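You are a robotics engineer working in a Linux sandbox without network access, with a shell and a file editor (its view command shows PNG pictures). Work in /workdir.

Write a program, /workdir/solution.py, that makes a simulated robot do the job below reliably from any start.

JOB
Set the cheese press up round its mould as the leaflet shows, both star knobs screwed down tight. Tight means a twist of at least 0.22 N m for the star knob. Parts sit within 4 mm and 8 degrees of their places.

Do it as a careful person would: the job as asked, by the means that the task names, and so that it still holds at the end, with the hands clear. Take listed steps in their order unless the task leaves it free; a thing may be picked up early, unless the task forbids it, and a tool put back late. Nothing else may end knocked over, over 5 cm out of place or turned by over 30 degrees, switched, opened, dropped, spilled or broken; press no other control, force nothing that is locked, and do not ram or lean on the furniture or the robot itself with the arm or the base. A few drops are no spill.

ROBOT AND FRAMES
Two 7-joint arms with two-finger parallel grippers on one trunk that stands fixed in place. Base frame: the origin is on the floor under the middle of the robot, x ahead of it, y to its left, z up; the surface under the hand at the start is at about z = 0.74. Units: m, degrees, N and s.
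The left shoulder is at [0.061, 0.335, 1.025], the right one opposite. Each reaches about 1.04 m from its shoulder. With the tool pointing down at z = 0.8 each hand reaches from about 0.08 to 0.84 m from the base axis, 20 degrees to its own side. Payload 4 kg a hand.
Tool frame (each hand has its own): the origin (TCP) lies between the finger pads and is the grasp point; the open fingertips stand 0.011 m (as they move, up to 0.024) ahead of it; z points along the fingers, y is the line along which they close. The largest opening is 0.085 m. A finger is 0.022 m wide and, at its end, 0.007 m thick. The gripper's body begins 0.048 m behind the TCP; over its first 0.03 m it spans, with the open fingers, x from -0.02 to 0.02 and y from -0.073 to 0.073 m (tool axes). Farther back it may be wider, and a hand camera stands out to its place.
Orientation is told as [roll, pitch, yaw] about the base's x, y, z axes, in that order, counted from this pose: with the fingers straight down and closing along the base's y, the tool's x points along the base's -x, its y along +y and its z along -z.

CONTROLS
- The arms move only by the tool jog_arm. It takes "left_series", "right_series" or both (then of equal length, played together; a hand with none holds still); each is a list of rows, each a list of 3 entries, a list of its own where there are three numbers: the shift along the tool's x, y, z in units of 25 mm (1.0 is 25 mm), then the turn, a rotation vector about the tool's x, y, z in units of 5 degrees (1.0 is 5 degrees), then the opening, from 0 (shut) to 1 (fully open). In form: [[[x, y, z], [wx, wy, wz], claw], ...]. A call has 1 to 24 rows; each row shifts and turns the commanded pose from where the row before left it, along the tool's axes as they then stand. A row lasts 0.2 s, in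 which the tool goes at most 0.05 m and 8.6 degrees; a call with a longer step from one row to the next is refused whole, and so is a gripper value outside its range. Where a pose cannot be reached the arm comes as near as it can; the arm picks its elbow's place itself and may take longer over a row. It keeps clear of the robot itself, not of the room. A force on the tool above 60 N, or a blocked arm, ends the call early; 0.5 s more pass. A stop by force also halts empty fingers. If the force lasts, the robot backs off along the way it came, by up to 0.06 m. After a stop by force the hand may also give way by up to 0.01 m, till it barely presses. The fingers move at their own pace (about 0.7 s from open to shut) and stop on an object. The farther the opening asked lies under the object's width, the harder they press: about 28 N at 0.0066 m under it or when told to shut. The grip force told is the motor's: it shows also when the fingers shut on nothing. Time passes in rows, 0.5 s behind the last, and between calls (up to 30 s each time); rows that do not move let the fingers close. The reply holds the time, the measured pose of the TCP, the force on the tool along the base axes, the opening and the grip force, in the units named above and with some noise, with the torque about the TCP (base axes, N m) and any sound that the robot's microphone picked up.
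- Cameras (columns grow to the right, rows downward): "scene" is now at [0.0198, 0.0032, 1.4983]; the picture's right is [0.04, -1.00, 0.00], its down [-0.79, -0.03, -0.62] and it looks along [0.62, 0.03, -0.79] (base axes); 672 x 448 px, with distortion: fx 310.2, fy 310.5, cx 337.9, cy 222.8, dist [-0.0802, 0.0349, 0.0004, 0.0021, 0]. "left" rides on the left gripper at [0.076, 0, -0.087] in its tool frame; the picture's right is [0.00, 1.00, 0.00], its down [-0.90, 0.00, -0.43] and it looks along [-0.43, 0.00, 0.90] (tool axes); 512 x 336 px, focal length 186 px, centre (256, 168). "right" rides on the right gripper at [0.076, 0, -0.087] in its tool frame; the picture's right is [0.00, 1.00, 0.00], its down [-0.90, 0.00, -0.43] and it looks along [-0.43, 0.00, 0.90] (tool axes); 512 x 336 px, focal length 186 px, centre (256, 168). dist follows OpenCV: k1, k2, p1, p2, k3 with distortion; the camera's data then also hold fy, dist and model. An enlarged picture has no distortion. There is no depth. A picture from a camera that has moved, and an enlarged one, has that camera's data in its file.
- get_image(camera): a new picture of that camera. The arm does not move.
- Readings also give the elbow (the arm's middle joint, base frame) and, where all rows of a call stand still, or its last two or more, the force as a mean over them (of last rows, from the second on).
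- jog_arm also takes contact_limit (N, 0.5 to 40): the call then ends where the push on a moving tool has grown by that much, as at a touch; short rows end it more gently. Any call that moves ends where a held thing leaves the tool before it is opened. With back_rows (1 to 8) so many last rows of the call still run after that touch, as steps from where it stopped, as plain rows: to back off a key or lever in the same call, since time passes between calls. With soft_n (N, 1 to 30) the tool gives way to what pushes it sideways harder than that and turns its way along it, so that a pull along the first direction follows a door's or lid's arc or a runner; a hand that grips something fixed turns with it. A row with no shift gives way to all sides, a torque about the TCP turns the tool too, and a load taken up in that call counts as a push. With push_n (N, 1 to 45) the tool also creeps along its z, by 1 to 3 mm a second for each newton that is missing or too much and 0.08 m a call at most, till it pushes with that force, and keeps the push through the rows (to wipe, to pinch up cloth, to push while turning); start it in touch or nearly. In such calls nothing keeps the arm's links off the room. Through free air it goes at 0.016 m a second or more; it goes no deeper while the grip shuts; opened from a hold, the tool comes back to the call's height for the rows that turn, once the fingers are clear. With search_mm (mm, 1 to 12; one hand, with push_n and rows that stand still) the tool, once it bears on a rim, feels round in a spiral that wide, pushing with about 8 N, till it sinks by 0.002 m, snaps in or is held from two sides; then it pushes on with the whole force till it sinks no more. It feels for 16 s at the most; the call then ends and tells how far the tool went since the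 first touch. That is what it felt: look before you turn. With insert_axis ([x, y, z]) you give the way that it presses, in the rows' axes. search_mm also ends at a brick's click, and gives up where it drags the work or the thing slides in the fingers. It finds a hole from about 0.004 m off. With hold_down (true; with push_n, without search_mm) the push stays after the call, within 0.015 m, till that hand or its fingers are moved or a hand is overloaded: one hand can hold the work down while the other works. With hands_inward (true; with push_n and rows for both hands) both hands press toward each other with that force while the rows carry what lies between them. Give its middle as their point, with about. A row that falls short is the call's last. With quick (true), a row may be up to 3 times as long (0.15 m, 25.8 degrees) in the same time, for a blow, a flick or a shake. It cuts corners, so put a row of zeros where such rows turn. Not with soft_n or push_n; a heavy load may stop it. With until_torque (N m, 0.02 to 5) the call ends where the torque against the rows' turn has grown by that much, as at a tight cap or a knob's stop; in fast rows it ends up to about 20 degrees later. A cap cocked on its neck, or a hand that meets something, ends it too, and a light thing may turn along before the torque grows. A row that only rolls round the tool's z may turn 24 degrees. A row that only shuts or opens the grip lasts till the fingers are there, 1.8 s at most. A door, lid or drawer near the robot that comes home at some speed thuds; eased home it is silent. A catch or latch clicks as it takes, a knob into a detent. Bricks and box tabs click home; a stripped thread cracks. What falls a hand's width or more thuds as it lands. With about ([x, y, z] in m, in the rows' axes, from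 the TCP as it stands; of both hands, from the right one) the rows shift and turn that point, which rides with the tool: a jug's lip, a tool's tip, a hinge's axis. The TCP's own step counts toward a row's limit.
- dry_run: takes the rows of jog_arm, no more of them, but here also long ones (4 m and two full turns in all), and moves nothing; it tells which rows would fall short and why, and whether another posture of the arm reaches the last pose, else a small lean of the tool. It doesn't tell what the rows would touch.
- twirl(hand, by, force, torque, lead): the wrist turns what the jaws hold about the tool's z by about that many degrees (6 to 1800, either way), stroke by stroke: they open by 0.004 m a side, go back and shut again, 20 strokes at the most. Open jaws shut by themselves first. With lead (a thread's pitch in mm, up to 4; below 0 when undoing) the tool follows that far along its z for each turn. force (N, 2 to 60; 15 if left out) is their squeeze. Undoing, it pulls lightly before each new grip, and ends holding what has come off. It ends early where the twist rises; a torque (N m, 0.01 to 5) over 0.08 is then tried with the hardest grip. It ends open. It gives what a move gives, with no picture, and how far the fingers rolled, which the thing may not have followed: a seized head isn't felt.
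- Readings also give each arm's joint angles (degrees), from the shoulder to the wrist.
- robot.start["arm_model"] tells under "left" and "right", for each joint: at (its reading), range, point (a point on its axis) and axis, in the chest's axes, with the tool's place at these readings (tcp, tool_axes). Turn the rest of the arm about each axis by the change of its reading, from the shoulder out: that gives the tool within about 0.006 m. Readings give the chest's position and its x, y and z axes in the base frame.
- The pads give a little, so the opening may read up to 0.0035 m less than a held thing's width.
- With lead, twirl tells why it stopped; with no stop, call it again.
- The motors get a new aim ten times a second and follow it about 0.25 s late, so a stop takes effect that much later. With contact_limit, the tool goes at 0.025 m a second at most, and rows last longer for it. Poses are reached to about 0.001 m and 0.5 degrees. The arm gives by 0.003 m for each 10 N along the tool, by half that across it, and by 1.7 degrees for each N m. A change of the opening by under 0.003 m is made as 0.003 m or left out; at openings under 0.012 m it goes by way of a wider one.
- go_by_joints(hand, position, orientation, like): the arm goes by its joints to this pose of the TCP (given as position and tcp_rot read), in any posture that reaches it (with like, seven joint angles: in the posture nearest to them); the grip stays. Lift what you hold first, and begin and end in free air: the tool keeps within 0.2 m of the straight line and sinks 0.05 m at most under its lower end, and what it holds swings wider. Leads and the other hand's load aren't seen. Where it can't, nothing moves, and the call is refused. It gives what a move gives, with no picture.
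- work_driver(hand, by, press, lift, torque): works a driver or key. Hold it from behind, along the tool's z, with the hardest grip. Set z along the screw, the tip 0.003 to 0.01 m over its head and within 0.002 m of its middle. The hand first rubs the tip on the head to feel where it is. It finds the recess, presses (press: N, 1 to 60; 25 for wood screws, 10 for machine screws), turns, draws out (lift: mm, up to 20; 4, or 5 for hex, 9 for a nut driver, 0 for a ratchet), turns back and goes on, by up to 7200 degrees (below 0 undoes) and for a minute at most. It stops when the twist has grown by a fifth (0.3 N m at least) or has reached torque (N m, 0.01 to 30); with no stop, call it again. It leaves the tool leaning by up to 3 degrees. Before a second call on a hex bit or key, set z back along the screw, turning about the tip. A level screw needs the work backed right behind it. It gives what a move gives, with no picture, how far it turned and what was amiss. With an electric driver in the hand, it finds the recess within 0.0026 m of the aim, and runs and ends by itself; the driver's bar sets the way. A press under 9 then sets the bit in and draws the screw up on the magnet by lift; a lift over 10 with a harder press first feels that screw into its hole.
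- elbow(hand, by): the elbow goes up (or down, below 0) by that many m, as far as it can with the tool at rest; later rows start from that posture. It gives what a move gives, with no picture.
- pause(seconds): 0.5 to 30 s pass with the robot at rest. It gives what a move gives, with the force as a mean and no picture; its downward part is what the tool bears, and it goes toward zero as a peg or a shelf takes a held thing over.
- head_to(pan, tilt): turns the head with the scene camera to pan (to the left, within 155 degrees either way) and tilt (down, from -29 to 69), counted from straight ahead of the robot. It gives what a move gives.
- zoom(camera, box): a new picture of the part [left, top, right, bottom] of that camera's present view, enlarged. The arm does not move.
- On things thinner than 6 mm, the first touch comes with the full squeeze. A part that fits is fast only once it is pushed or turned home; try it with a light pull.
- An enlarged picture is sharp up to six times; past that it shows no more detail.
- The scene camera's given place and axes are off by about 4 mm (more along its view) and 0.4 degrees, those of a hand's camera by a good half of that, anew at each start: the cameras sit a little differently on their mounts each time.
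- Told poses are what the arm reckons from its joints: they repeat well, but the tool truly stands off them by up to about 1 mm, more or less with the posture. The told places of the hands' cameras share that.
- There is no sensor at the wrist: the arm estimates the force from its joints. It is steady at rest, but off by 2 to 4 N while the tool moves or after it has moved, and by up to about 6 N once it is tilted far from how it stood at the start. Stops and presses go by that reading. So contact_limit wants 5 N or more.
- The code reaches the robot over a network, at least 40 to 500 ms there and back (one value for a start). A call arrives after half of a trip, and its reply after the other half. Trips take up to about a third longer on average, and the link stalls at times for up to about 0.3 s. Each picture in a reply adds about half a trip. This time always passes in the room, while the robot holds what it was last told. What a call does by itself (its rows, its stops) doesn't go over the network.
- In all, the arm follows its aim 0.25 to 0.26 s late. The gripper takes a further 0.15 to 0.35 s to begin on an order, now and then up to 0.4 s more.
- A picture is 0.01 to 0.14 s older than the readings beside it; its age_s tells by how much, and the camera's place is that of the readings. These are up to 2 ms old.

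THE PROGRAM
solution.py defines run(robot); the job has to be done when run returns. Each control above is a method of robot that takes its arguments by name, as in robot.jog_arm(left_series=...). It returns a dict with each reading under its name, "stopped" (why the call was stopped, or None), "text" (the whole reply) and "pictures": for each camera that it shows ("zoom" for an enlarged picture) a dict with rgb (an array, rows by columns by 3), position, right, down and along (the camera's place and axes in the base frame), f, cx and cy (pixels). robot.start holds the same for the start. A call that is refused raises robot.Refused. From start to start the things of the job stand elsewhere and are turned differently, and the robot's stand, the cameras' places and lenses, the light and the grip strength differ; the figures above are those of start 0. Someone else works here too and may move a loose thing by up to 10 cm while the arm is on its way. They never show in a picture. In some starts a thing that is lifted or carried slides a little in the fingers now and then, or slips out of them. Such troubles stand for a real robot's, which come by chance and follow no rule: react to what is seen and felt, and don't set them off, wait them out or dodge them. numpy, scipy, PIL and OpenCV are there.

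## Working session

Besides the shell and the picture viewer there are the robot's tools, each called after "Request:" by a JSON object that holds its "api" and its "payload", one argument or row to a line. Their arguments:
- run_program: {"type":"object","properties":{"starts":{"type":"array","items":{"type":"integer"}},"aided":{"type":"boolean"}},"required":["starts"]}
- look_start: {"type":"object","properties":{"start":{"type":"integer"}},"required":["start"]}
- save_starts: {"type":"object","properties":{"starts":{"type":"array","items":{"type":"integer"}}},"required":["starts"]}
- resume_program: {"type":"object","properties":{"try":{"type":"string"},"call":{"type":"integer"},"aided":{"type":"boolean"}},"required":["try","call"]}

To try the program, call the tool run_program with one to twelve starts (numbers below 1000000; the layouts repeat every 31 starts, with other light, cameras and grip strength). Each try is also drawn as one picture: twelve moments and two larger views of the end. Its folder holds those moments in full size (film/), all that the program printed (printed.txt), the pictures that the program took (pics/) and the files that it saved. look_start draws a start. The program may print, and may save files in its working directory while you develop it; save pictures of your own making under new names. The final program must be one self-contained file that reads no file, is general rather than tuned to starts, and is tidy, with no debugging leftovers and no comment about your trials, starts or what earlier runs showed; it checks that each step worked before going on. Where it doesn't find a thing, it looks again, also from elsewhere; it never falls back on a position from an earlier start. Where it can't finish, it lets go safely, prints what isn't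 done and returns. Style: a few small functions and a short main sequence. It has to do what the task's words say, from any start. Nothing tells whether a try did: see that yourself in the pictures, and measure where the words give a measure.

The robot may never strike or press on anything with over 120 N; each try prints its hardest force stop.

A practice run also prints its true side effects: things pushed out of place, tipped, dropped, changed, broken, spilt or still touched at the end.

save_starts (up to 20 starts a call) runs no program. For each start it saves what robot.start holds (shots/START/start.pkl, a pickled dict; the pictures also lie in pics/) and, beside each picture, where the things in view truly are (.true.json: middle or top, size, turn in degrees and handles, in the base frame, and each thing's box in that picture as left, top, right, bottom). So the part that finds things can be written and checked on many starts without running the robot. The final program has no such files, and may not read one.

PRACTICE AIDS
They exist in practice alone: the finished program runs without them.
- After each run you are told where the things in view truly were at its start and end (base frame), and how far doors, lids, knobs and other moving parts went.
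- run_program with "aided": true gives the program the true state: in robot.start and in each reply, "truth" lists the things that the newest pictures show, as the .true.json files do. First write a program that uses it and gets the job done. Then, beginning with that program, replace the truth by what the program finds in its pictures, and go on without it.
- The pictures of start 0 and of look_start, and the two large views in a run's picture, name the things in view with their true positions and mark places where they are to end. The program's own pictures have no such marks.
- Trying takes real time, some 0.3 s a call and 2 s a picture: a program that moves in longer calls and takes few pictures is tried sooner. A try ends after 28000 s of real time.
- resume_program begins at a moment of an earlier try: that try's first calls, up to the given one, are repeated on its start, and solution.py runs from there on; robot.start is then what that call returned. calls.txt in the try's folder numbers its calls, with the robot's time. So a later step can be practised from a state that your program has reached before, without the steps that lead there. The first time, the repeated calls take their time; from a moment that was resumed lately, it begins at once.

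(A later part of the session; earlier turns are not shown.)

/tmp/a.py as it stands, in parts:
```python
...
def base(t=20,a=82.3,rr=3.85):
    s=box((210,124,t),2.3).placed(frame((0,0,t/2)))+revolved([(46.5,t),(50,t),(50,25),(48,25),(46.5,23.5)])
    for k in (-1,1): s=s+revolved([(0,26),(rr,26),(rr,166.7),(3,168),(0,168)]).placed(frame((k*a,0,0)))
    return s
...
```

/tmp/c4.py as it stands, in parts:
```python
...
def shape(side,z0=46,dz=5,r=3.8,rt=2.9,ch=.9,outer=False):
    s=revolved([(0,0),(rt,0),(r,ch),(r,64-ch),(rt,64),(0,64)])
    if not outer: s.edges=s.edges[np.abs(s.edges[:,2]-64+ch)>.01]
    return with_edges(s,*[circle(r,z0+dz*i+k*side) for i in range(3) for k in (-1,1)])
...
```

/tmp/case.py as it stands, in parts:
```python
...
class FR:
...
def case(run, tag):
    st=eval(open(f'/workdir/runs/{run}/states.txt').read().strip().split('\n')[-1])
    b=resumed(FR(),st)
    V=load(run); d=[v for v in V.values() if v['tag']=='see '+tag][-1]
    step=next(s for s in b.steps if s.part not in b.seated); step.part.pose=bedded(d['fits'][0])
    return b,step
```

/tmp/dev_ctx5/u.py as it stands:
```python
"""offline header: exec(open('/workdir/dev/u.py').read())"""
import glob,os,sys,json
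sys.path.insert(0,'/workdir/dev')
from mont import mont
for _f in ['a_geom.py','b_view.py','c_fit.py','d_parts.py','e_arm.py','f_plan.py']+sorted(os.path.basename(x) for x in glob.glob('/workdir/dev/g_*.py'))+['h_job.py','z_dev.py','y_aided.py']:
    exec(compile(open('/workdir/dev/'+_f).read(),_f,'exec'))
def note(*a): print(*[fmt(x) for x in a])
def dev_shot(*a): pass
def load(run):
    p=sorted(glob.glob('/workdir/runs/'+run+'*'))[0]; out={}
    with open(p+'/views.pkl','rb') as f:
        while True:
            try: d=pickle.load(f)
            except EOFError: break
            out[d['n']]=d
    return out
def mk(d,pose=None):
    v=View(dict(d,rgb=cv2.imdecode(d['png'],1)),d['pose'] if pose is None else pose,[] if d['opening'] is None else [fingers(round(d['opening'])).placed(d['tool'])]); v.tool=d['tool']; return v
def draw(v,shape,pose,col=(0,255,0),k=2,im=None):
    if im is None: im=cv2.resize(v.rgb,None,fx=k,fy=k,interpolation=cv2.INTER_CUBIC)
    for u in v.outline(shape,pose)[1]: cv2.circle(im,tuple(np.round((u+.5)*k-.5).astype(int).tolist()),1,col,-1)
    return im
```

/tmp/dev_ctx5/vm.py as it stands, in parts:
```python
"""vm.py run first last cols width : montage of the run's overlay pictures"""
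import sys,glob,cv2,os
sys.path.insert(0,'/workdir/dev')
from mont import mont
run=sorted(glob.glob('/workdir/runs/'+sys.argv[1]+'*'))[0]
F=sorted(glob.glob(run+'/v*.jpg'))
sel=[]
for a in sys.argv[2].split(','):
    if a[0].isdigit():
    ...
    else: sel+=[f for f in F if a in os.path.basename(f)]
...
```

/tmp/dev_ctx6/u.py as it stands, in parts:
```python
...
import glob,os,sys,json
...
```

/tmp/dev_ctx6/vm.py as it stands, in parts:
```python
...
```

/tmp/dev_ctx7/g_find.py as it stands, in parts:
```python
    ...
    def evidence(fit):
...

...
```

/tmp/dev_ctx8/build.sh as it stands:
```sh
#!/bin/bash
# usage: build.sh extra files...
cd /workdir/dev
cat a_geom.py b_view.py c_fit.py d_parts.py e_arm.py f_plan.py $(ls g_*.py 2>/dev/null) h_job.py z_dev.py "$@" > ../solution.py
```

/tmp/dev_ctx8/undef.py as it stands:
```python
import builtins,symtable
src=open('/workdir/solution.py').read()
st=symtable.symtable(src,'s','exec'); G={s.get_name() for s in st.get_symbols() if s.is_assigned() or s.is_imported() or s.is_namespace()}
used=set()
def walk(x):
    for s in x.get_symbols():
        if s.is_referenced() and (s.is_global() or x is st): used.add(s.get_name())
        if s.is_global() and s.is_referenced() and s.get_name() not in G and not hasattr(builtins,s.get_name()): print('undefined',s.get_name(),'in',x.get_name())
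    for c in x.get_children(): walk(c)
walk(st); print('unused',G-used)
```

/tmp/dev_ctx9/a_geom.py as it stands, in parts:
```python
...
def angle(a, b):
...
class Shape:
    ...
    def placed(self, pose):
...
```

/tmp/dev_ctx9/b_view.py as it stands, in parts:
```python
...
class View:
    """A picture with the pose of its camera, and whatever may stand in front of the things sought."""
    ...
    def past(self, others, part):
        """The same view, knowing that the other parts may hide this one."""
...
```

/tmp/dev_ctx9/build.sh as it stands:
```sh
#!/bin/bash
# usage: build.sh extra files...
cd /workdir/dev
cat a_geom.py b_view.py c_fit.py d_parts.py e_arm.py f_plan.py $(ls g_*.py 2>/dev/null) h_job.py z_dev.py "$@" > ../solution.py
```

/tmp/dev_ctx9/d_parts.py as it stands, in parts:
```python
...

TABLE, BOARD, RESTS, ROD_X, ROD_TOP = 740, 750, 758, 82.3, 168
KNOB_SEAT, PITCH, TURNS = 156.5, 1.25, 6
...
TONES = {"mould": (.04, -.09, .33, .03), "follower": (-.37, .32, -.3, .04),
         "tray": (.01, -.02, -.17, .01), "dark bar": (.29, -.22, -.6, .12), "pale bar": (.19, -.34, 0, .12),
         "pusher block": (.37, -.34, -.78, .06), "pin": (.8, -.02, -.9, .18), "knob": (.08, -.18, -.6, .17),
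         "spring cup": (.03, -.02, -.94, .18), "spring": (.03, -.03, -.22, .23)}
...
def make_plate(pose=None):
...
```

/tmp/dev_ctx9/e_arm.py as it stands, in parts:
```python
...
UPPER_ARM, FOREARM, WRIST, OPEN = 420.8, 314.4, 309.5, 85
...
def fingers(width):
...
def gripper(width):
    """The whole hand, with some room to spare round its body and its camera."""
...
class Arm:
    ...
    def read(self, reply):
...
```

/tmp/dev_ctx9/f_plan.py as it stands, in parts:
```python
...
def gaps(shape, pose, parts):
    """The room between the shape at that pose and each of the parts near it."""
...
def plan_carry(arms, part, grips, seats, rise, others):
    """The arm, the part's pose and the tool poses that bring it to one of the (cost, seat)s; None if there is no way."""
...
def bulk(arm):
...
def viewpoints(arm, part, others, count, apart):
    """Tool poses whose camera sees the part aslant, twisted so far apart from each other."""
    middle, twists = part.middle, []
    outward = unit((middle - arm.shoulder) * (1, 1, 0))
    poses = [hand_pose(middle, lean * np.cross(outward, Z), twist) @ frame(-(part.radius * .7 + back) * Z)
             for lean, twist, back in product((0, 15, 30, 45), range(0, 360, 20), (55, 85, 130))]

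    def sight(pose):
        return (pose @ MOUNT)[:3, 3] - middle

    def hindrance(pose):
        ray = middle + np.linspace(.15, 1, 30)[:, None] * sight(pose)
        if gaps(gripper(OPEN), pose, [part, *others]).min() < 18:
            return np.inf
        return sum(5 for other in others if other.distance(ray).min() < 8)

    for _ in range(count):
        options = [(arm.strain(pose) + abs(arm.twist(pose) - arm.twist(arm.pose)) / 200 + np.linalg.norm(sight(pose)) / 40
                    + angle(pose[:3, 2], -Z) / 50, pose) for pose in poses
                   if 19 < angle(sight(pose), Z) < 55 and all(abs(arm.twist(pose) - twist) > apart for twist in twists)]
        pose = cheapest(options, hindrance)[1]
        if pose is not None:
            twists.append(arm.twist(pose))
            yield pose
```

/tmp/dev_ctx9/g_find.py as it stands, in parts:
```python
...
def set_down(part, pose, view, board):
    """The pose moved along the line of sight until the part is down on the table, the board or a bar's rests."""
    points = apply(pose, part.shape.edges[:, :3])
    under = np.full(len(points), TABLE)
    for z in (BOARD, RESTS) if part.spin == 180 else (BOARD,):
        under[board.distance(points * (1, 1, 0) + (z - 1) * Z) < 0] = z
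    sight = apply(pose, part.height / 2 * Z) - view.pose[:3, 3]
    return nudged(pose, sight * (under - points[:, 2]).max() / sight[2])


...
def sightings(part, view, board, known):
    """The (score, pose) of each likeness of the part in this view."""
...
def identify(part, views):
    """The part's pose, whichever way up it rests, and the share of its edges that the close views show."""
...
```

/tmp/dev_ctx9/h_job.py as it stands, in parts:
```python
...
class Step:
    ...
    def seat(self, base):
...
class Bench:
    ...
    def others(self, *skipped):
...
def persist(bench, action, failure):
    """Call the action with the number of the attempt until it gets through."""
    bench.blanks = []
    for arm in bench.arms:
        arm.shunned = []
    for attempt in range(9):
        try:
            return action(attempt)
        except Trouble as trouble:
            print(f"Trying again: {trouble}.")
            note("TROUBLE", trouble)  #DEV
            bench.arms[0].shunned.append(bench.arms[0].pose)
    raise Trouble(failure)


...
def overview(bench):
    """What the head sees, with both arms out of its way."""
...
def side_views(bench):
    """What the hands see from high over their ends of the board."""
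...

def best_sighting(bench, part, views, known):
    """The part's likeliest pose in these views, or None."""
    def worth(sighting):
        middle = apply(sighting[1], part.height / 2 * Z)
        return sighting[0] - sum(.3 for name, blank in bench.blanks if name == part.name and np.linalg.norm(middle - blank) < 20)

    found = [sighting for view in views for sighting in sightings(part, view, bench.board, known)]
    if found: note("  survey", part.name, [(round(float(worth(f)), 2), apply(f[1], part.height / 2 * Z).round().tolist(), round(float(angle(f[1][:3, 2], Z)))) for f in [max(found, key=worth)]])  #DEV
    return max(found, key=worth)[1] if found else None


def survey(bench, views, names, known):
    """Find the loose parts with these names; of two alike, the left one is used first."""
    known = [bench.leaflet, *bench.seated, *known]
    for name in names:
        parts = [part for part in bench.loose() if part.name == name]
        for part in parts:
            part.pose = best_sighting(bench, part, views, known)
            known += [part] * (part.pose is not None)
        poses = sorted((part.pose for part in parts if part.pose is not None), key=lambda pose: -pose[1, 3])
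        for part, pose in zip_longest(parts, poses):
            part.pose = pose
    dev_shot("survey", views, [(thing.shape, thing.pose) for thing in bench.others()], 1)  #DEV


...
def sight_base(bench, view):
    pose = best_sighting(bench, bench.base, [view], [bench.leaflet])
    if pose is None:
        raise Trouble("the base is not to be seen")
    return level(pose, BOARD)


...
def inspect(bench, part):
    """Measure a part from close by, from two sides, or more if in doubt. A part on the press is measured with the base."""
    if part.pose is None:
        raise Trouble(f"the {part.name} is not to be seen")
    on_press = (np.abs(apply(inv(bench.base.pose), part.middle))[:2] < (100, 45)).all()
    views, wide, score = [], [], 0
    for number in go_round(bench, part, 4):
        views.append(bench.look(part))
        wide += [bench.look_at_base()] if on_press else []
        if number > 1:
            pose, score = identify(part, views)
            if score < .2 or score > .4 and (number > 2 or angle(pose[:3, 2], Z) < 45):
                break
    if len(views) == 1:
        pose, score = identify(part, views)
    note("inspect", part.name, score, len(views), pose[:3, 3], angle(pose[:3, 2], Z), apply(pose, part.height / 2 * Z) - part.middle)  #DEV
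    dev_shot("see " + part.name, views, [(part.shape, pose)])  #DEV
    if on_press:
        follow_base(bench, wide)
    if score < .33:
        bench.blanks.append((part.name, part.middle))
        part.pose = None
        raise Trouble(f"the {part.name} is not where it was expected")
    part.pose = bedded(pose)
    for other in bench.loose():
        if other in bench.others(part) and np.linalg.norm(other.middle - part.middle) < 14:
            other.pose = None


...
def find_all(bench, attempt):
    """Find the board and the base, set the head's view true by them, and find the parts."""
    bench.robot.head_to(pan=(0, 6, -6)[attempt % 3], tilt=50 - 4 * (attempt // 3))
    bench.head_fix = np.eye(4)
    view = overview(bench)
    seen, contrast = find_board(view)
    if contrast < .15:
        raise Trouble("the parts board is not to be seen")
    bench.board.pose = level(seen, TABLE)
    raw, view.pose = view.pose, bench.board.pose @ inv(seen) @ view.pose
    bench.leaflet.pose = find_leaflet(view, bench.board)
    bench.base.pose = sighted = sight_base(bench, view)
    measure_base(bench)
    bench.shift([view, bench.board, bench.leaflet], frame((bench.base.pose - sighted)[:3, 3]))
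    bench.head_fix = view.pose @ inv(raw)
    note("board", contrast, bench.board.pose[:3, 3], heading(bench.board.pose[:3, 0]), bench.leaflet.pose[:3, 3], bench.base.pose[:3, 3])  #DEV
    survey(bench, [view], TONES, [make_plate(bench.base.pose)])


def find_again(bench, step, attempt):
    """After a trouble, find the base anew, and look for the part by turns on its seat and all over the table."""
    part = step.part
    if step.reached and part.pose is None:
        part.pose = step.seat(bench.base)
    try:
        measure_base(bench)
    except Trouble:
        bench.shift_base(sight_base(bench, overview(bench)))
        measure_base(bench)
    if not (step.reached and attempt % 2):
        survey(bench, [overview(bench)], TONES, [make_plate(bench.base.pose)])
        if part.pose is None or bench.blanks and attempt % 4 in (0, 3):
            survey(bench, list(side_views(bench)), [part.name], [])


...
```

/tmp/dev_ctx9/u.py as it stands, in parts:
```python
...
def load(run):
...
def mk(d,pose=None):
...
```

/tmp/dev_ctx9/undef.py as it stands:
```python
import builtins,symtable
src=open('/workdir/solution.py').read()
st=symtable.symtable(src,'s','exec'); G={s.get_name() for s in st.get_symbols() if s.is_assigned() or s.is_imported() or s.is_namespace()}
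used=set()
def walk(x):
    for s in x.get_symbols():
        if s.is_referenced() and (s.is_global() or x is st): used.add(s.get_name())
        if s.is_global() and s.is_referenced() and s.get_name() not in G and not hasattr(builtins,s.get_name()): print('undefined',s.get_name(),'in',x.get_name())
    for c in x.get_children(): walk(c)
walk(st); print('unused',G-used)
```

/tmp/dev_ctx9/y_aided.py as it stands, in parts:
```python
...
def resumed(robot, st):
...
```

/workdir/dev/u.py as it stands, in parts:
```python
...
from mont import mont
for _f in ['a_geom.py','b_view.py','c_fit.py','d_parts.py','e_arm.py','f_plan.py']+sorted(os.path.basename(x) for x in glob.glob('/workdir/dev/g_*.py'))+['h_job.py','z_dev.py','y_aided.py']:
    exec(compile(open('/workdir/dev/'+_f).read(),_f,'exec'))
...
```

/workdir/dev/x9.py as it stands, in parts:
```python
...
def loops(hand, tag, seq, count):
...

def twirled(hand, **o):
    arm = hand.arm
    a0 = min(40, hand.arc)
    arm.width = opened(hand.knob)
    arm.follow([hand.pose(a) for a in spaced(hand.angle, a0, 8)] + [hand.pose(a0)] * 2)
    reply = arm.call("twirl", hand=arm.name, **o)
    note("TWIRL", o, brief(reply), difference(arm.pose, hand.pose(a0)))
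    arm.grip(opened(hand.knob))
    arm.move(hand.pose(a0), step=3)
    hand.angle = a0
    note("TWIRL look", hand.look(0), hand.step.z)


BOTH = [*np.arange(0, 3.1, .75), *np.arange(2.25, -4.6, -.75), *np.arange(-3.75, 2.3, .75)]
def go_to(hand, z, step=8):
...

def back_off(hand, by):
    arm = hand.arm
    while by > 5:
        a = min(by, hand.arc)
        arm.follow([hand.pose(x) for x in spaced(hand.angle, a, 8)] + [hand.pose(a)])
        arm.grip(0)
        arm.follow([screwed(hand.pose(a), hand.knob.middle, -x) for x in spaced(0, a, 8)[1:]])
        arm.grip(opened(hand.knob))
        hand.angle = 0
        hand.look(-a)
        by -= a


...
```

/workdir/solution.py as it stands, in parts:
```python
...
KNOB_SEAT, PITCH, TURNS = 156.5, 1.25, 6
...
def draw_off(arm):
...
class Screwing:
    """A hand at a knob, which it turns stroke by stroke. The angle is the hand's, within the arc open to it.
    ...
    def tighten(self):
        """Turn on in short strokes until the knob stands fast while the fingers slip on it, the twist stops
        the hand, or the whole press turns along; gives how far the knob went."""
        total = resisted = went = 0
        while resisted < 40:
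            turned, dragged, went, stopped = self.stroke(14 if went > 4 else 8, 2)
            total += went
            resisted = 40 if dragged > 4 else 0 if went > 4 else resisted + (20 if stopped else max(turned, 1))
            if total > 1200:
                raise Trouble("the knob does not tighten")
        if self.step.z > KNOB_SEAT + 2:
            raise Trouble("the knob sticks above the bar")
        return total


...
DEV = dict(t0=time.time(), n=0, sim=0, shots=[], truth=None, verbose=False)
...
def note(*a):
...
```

```bash
cd /workdir/runs; grep -E "TIGHT|LOOP" 035*/log.txt | cut -c1-200; echo; grep -E "TIGHT|LOOP" 033_start128/log.txt | cut -c1-200 | head -20
```

```text
[1723 r2597 c75] TIGHT second 156.50 right
[1793 r2846 c75] LOOP second opening 33.10
[1793 r2846 c75] LOOP m1 -19 20 25 36 36 1 -8 -10 -11 -4 -11 -7 -8 -16 -7 2 0 5 -1 -8 -8 -13 -5 37
[1793 r2846 c75] LOOP m  -20 7 20 40 40 1 -11 -9 -6 -8 -10 -7 -8 -14 -8 -2 4 4 5 2 17 21 25 45
[1793 r2846 c75] LOOP d  -2 43 63 101 71 6 -33 -14 -13 -16 -26 -6 -29 -1 -23 17 -1 27 -6 17 25 57 94 82
[1795 r2856 c77] LOOP look (0.13 0.22) 156.50
[1888 r3068 c90] TIGHT first 155.44 left
[1959 r3372 c91] LOOP first opening 34.00
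[1959 r3372 c91] LOOP m1 -2 21 36 28 31 8 -12 -2 1 -6 -2 4 -10 -12 -7 3 2 15 18 20 14 15 21 16
[1959 r3372 c91] LOOP m  -4 10 18 22 24 0 -14 -10 -3 -15 -10 -5 -5 -9 -10 4 5 14 10 15 13 8 14 14
[1959 r3372 c91] LOOP d  -35 5 0 -5 5 -45 -45 -60 -55 -55 -40 -75 -60 -60 -75 -25 -5 -15 -20 -20 -20 -5 -15 0
[1961 r3382 c93] LOOP look (-0.26 -1.84) 155.45
[2021 r3538 c101] TIGHT backed 157.19
[2136 r3907 c112] TIGHT first again 155.08 left
[2208 r4266 c112] LOOP first again opening 34.00
[2208 r4266 c112] LOOP m1 -5 24 32 28 23 -8 -26 -14 -13 -12 -5 -8 0 -9 -6 10 22 9 18 24 24 17 17 13
[2208 r4266 c112] LOOP m  -8 14 19 18 20 -8 -20 -17 -20 -16 -8 -8 -2 -8 -8 13 20 5 10 12 18 11 10 9
[2208 r4266 c112] LOOP d  -5 40 35 50 55 -20 -30 -20 -25 -30 -15 -35 -20 -25 -30 20 15 15 0 20 10 15 0 35
[2210 r4276 c115] LOOP look (0.02 -0.76) 155.08
[2265 r4423 c118] LOOP second later opening 32.90
[2265 r4423 c118] LOOP m1 -12 -11 -12 -6 -4 2 5 4 5 6 14 44 42 46 46
[2265 r4423 c118] LOOP d  -13 -8 -23 2 -33 -8 27 2 27 22 37 102 117 92 107
[2267 r4432 c120] LOOP look (-0.46 2.74) 156.50
[2333 r4601 c127] TIGHT second again 155.46 right
[2403 r4928 c128] LOOP second again opening 32.90
[2403 r4928 c128] LOOP m1 11 43 49 58 58 11 -7 -4 -7 -7 -6 -7 -13 -21 -12 -3 5 10 7 14 42 71 52 50
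[2403 r4928 c128] LOOP m  -1 30 48 53 53 4 -11 -7 -9 -8 -6 -6 -8 -17 -10 2 6 13 8 14 47 72 54 53
[2403 r4928 c128] LOOP d  -20 45 75 90 80 10 -25 -20 -25 -25 -25 -20 -25 -25 -25 10 15 15 0 25 80 120 80 100
[2405 r4938 c130] LOOP look (1.03 -0.19) 155.46

[438 r629 c76] TIGHT 15.35 156.50 left 0.00
[481 r738 c76] LOOP m [-8, 15, 32, 40, 33, 26, 2, 3, -16, -17, -10, -18, -14, -23, -24, -25, -26, -33, -35, -7, 15, 28, 29, 36, 31, 35]
[515 r865 c77] LOOP m [33, 41, 47, 44, 47, 43, 35, 3, -7, -2, 1, -16, -20, -23, -32, -33, -29, -31, -30, -5, 16, 24, 26, 31, 32, 26]
[549 r995 c77] LOOP m [34, 58, 61, 62, 56, 57, 43, 13, 6, -1, -7, -8, -25, -35, -35, -33, -30, -25, -31, -6, 18, 21, 29, 32, 31, 25]
[583 r1122 c77] LOOP m [31, 60, 75, 67, 43, 55, 19, -11, -14, -6, -12, -13, -29, -36, -46, -37, -35, -33, -31, -7, 14, 22, 17, 34, 38, 38]
[583 r1122 c77] LOOP seq  [0.0, 0.5, 1.0, 1.5, 2.0, 2.5, 2.0, 1.5, 1.0, 0.5, 0.0, -0.5, -1.0, -1.5, -2.0, -2.5, -3.0, -3.5, -4.0, -3.5, -3.0, -2.5, -2.0, -1.5, -1.0, -0.5]
[583 r1122 c77] LOOP mean [23, 43, 54, 53, 45, 45, 25, 2, -8, -6, -7, -14, -22, -29, -34, -32, -30, -30, -32, -6, 16, 24, 25, 33, 33, 31]
[583 r1122 c77] LOOP dev  [35, 67, 72, 80, 72, 72, 22, -8, -23, -28, -38, -43, -70, -63, -58, -78, -68, -60, -68, -10, 27, 35, 42, 35, 35, 50]
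[586 r1133 c80] LOOP look (2.73 -0.44)
[637 r1238 c94] TIGHT 0.25 156.50
[786 r1533 c128] TIGHT 6.32 156.50
[1262 r2408 c209] TIGHT 15.06 156.50 right 0.00
[1306 r2535 c209] LOOP m [-2, 20, 44, 52, 52, 44, 7, 7, -27, -23, -23, -27, -28, -21, -23, -28, -24, -20, -17, -19, 21, 24, 26, 32, 26, 16]
[1341 r2638 c210] LOOP m [23, 17, 20, 22, 26, 36, -3, -22, -25, -39, -39, -38, -34, -38, -37, -41, -28, -24, -22, -4, 18, 26, 31, 33, 31, 30]
[1375 r2742 c210] LOOP m [30, 34, 30, 36, 32, 39, 7, -6, -15, -19, -16, -22, -20, -22, -22, -28, -23, -37, -28, -15, 7, 17, 24, 17, 24, 16]
[1409 r2841 c210] LOOP m [19, 26, 24, 27, 27, 22, 2, -19, -21, -31, -29, -32, -24, -23, -26, -30, -37, -29, -33, -17, -14, 8, 22, 25, 26, 24]
[1409 r2841 c210] LOOP seq  [0.0, 0.5, 1.0, 1.5, 2.0, 2.5, 2.0, 1.5, 1.0, 0.5, 0.0, -0.5, -1.0, -1.5, -2.0, -2.5, -3.0, -3.5, -4.0, -3.5, -3.0, -2.5, -2.0, -1.5, -1.0, -0.5]
[1409 r2841 c210] LOOP mean [18, 24, 30, 34, 34, 35, 3, -10, -22, -28, -27, -30, -26, -26, -27, -32, -28, -28, -25, -14, 8, 19, 26, 27, 27, 22]
[1409 r2841 c210] LOOP dev  [38, 46, 63, 56, 56, 53, 6, -19, -47, -52, -49, -47, -54, -62, -69, -59, -57, -49, -57, -19, 11, 48, 41, 36, 36, 38]
[1412 r2849 c213] LOOP look (0.88 -1.42)
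```

```bash
cd /workdir/runs/032_start162; grep -n "inspect\|survey tray\|TROUBLE" log.txt | cut -c1-150; ls v*.jpg | tr '\n' ' ' | cut -c1-1500
```

```text
1:[0 r0 c0] TROUBLE planned drops ['tray', 'dark bar', 'pin']
11:[49 r127 c18]   survey tray [(1.05, [620.0, 176.0, 759.0], 1)]
25:[99 r343 c51] inspect tray 0.54 2 [619.58 175.51 750.68] 1.17 [-0.27 -0.62  1.25]
29:[115 r369 c53] TROUBLE forced drop tray [626.   52.4 978.3]
30:[118 r372 c53] TROUBLE the tray slipped out
34:[140 r441 c64]   survey tray [(0.57, [654.0, -69.0, 760.0], 1)]
48:[185 r590 c97] inspect tray 0.06 2 [658.91 -69.44 740.17] 2.44 [ 5.57 -0.41 -9.85]
49:[185 r591 c97] TROUBLE the tray is not where it was expected
55:[214 r655 c110]   survey tray [(0.55, [678.0, 44.0, 760.0], 2)]
68:[260 r815 c146] inspect tray 0.06 2 [688.27  35.38 743.73] 11.32 [12.32 -9.43 -6.48]
69:[260 r816 c146] TROUBLE the tray is not where it was expected
75:[287 r878 c156]   survey tray [(0.53, [429.0, 7.0, 760.0], 1)]
86:[345 r1029 c191]   survey tray [(1.02, [598.0, 23.0, 766.0], 7)]
90:[366 r1061 c194] inspect tray 0.00 2 [591.54  12.69 747.2 ] 0.00 [ -6.  -10.5  -9. ]
93:[366 r1084 c199] TROUBLE the tray is not where it was expected
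100:[399 r1136 c211]   survey tray [(0.53, [429.0, 7.0, 760.0], 1)]
112:[459 r1266 c243]   survey tray [(0.72, [598.0, 23.0, 766.0], 7)]
116:[485 r1324 c252] inspect tray 0.00 3 [593.4   13.86 747.17] 0.00 [-4.5 -9.  -9. ]
119:[485 r1350 c260] TROUBLE the tray is not where it was expected
124:[519 r1403 c270]   survey tray [(0.53, [429.0, 7.0, 760.0], 1)]
137:[562 r1525 c303] inspect tray 0.06 2 [429.82   6.55 745.48] 2.13 [ 0.42 -0.55 -4.6 ]
138:[562 r1525 c303] TROUBLE the tray is not where it was expected
143:[589 r1588 c314]   survey tray [(0.52, [427.0, -19.0, 760.0], 0)]
155:[631 r1732 c346] inspect tray 0.07 2 [425.64 -19.99 748.93] 12.60 [ 0.05  0.69 -1.35]
156:[631 r1732 c346] TROUBLE the tray is not where it was expected
161:[658 r1796 c359]   survey tray [(0.27, [654.0, -69.0, 760.0], 0)]
173:[717 r1985 c394]   survey tray [(0.68, [635.0, -185.0, 765.0], 11)]
178:[745 r2015 c397] inspect tray 0.13 2 [ 619.23 -184.89  762.07] 6.55 [-15.73  -1.3    6.77]
179:[745 r2015 c397] TROUBLE the tray is not where it was expected
186:[775 r2097 c410]   survey tray [(0.28, [654.0, -69.0, 760.0], 1)]
199:[835 r2279 c445]   survey tray [(0.64, [597.0, 4.0, 758.0], 3)]
205:[874 r2352 c458] inspect tray 0.32 4 [593.18  15.67 745.14] 11.85 [-1.41 11.76 -3.39]
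208:[874 r2395 c469] TROUBLE the tray is not where it was expected
v001_base.jpg v002_base.jpg v003_survey.jpg v004_see_tray.jpg v005_see_tray.jpg v006_check_tray.jpg v007_base.jpg v008_base.jpg v009_survey.jpg v010_see_tray.jpg v011_see_tray.jpg v012_base.jpg v013_base.jpg v014_survey.jpg v015_see_tray.jpg v016_see_tray.jpg v017_base.jpg v018_base.jpg v019_survey.jpg v020_survey.jpg v021_survey.jpg v022_survey.jpg v023_survey.jpg v024_see_tray.jpg v025_see_tray.jpg v026_base.jpg v027_base.jpg v028_base.jpg v029_base.jpg v030_survey.jpg v031_survey.jpg v032_survey.jpg v033_survey.jpg v034_survey.jpg v035_see_tray.jpg v036_see_tray.jpg v037_see_tray.jpg v038_base.jpg v039_base.jpg v040_base.jpg v041_base.jpg v042_base.jpg v043_survey.jpg v044_see_tray.jpg v045_see_tray.jpg v046_base.jpg v047_base.jpg v048_survey.jpg v049_see_tray.jpg v050_see_tray.jpg v051_base.jpg v052_base.jpg v053_survey.jpg v054_survey.jpg v055_survey.jpg v056_survey.jpg v057_survey.jpg v058_see_tray.jpg v059_see_tray.jpg v060_base.jpg v061_base.jpg v062_survey.jpg v063_survey.jpg v064_survey.jpg v065_survey.jpg v066_survey.jpg v067_see_tray.jpg v068_see_tray.jpg v069_see_tray.jpg v070_see_tray.jpg v071_base.jpg v072_base.jpg v073_base.jpg v074_base.jpg 
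```

```bash
cd /workdir; python3 dev/vm.py 032_start162 24-27,67-70 4 420
```

```text
(no output)
```

View /tmp/m.png

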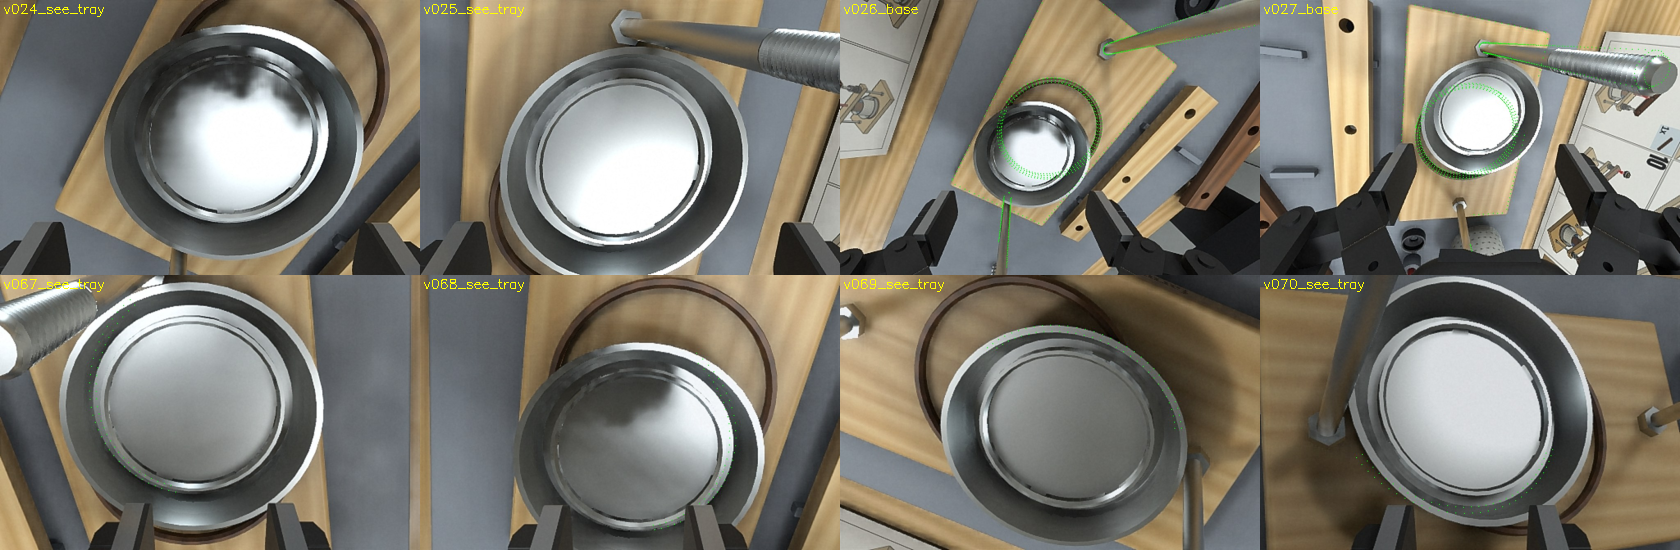

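```bash
cd /workdir/dev; cp -r /workdir/dev /tmp/dev_ctx10; python3 - <<'E'
import re
def sub(f,a,b,n=1):
    s=open(f).read(); assert s.count(a)>=1,(f,a); 
    if n==1: assert s.count(a)==1,(f,a,s.count(a))
    open(f,'w').write(s.replace(a,b))
# viewpoints with the real opening, nothing between the fingers
sub('f_plan.py','''    middle, twists = part.middle, []
''','''    middle, twists, hand = part.middle, [], bulk(arm) + fingers(0)
''')
sub('f_plan.py','gaps(gripper(OPEN), pose, [part, *others]).min() < 18','gaps(hand, pose, [part, *others]).min() < 18')
# parts lying on the base
sub('d_parts.py','TABLE, BOARD, RESTS, ROD_X, ROD_TOP = 740, 750, 758, 82.3, 168','TABLE, BOARD, RESTS, PLATE, ROD_X, ROD_TOP = 740, 750, 758, 770, 82.3, 168')
sub('g_find.py','''    """The pose moved along the line of sight until the part is down on the table, the board or a bar's rests."""''','''    """The pose moved along the line of sight until the part is down on the table, the board or what stands on it."""''')
sub('g_find.py','for z in (BOARD, RESTS) if part.spin == 180 else (BOARD,):','for z in (BOARD, RESTS, PLATE) if part.spin == 180 else (BOARD, PLATE):')
sub('h_job.py','def best_sighting(bench, part, views, known):','def best_sighting(bench, part, views, ground, known):')
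sub('h_job.py','sightings(part, view, bench.board, known)]','sightings(part, view, ground, known)]')
sub('h_job.py','''def survey(bench, views, names, known):
    """Find the loose parts with these names; of two alike, the left one is used first."""
    known = [bench.leaflet, *bench.seated, *known]
''','''def survey(bench, views, names, on_base_too=False):
    """Find the loose parts with these names; of two alike, the left one is used first."""
    plate, ground, known = make_plate(bench.base.pose), copy(bench.board), [bench.leaflet, *bench.seated]
    if on_base_too:
        ground.shape += plate.shape.placed(inv(ground.pose) @ plate.pose)
    else:
        known.append(plate)
''')
sub('h_job.py','part.pose = best_sighting(bench, part, views, known)','part.pose = best_sighting(bench, part, views, ground, known)')
sub('h_job.py','best_sighting(bench, bench.base, [view], [bench.leaflet])','best_sighting(bench, bench.base, [view], bench.board, [bench.leaflet])')
sub('h_job.py','survey(bench, [view], TONES, [make_plate(bench.base.pose)])','survey(bench, [view], TONES)')
sub('h_job.py','''    part = step.part
    if step.reached and part.pose is None:
        part.pose = step.seat(bench.base)
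    try:''','''    part, on_seat = step.part, attempt % 2 if step.reached else attempt == 2
    if (step.reached or on_seat) and part.pose is None:
        part.pose = step.seat(bench.base)
    try:''')
sub('h_job.py','''    if not (step.reached and attempt % 2):
        survey(bench, [overview(bench)], TONES, [make_plate(bench.base.pose)])
        if part.pose is None or bench.blanks and attempt % 4 in (0, 3):
            survey(bench, list(side_views(bench)), [part.name], [])''','''    if not on_seat:
        survey(bench, [overview(bench)], TONES)
        if part.pose is None or bench.blanks and attempt % 4 in (0, 3):
            survey(bench, list(side_views(bench)), [part.name], on_base_too=True)''')
sub('h_job.py','''    if score < .33:
        bench.blanks''','''    if score < (.29 if evidence(part.shape, pose, views) > 30 else .33):
        bench.blanks''')
sub('h_job.py','        except Trouble as trouble:\n            print(f"Trying again','        except (Trouble, ValueError) as trouble:\n            print(f"Trying again')
E
cat /tmp/sv.py | head -40; cat /tmp/case.py
```

```text
exec(open('/workdir/dev/u.py').read())
from multiprocessing import Pool
cv2.setNumThreads(1)
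class FakeRobot:
    Refused=Exception
    start=pickle.load(open('/workdir/shots/0/start.pkl','rb'))
def prep(run):
    c=pickle.load(open(f'/tmp/svc/{run}.pkl','rb')); v=View(c['pic'],c['pose'],faint=.45); T=c['truth']
    b=Bench(FakeRobot())
    seen,_=find_board(v); b.board.pose=level(seen,TABLE); v.pose=b.board.pose@inv(seen)@v.pose
    b.leaflet.pose=find_leaflet(v,b.board)
    b.base.pose=level(max(sightings(b.base,v,b.board,[b.leaflet]),key=lambda f:f[0])[1],BOARD)
    tb=next(t for t in T if 'base' in t['name']); off=np.r_[np.array(tb['centre'][:2])*1000-b.base.pose[:2,3],0]
    v.pose=nudged(v.pose,off); b.shift([b.board,b.leaflet,b.base],frame(off))
    return b,v,T,off,c
def one(run):
    t0=time.process_time()
    b,v,T,off,c=prep(run)
    known=[b.leaflet,make_plate(b.base.pose)]; out=[]
    for name in TONES:
        for p in [p for p in b.things if p.name==name]:
            F=sorted(sightings(p,v,b.board,known),key=lambda f:-f[0])
            if not F: out.append(f"   {p.name} NONE"); continue
            p.pose=F[0][1]; known.append(p)
            ts=[t for t in T if t['name']==NAMES[p.name]]
            def err(pose):
                m=apply(pose,p.height/2*Z); t=min(ts,key=lambda t:np.linalg.norm(np.array(t['centre'])*1000-m)); return m-np.array(t['centre'])*1000,t
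            e,t=err(p.pose); dy=(heading(p.pose[:3,0])-t['yaw']+90)%180-90 if p.spin==180 else 0
            tl=angle(p.pose[:3,2],Z); wrong=[f[0] for f in F if np.linalg.norm(err(f[1])[0])>25]; mg=F[0][0]-wrong[0] if wrong else 9
            if np.linalg.norm(e)>13 or abs(dy)>2.5 or abs(tl-min(t['tilt'],180-t['tilt']))>40 or mg<.12: out.append(f"   {p.name} err {e.round(0)} dyaw {dy:.0f} tilt {tl:.0f}/{t['tilt']} score {F[0][0]:.2f} margin {mg:.2f} at {t['centre']}")
    return "\n".join([f"{run} off {off[:2].round(1)} t {time.process_time()-t0:.0f}"]+out)
if __name__=='__main__':
    runs=[r for r in sorted(os.path.basename(x)[:-4] for x in glob.glob('/tmp/svc/*.pkl')) if not sys.argv[1:] or any(a in r for a in sys.argv[1:])]
    with Pool(2) as p:
        for r in p.imap(one,runs): print(r,flush=True)
exec(open('/workdir/dev/u.py').read())
class FR:
    class Refused(Exception): pass
    def __init__(s):
        s.start=pickle.load(open('/workdir/shots/0/start.pkl','rb'))
def case(run, tag):
    st=eval(open(f'/workdir/runs/{run}/states.txt').read().strip().split('\n')[-1])
    b=resumed(FR(),st)
    V=load(run); d=[v for v in V.values() if v['tag']=='see '+tag][-1]
    step=next(s for s in b.steps if s.part not in b.seated); step.part.pose=bedded(d['fits'][0])
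    return b,step
```

```bash
cd /workdir/dev; cat > /tmp/t162.py <<'E'
exec(open('/tmp/case.py').read())
run='032_start162'
st=eval(open(f'/workdir/runs/{run}/states.txt').read().strip().split('\n')[-1])
b=resumed(FR(),st); V=load(run)
def mk2(d): return View(dict(d,rgb=cv2.imdecode(d['png'],1)),d['pose'],faint=.45)
survey(b,[mk2(V[n]) for n in (20,21,22,23)],['tray'],True)
p=b.steps[0].part
print(p.pose[:3,3])
views=[mk(V[n]).past(b.others(p,b.board),p) for n in (24,25)]
pose,score=identify(p,views); print(pose[:3,3],score,angle(pose[:3,2],Z))
p.pose=pose; s=b.steps[0]
print(plan_carry(b.arms,p,p.grips,[(0,s.seat(b.base))],35,b.others(p)) is not None)
E
OMP_NUM_THREADS=1 python3 /tmp/t162.py
```

```text
  survey tray [(1.13, [593.0, 16.0, 782.0], 1)]
[593.18  16.31 772.2 ]
  ends [(1, 0.58, 386)]
[591.66  14.69 778.16] 0.5833120623595073 0.660125378867966
plan tray 2.16 (left 24.26 24.92 -47.87 -57.80)
True
```

```bash
cd /workdir/dev; python3 - <<'E'
s=open('x9.py').read()
s=s[:s.index('def twirled')]+s[s.index('BOTH ='):s.index('def back_off')]
s+='''
_set_up, _run_down = set_up_press, Screwing.run_down


def run_down(self):
    _run_down(self)
    if DEV["tip"]:
        go_to(self, KNOB_SEAT - DEV["tip"])
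        note("TIGHT pre-tipped", self.step.z)
        DEV["tip"] = 0


def set_up_press(bench):
    rng = np.random.default_rng(int(abs(bench.robot.start["pictures"]["scene"]["f"]) * 1000))
    DEV["tip"] = tip = float(rng.choice([0, 0, 0, 1.5, 2.5, 2.8]))
    note("TIGHT tip", tip)
    Screwing.run_down = run_down
    _set_up(bench)
    note("TIGHT JOB DONE", [s.z for s in bench.steps[-2:]])
    for step in bench.steps[-2:] if tip else ():
        hand = Screwing(bench, step)
        loops(hand, f"tip {tip}", BOTH, 2)
        draw_off(hand.arm)
'''
open('x10.py','w').write(s)
E
./build.sh y_aided.py x10.py; sed -i 's/if self.step.z > KNOB_SEAT + 2:/if self.step.z > KNOB_SEAT + 3.6:/' ../solution.py; python3 undef.py; grep -c "KNOB_SEAT + 3.6" ../solution.py
```

```text
unused {'dev_truth', 'brief', 'aided_bench', 'run', 'resumed'}
1
```

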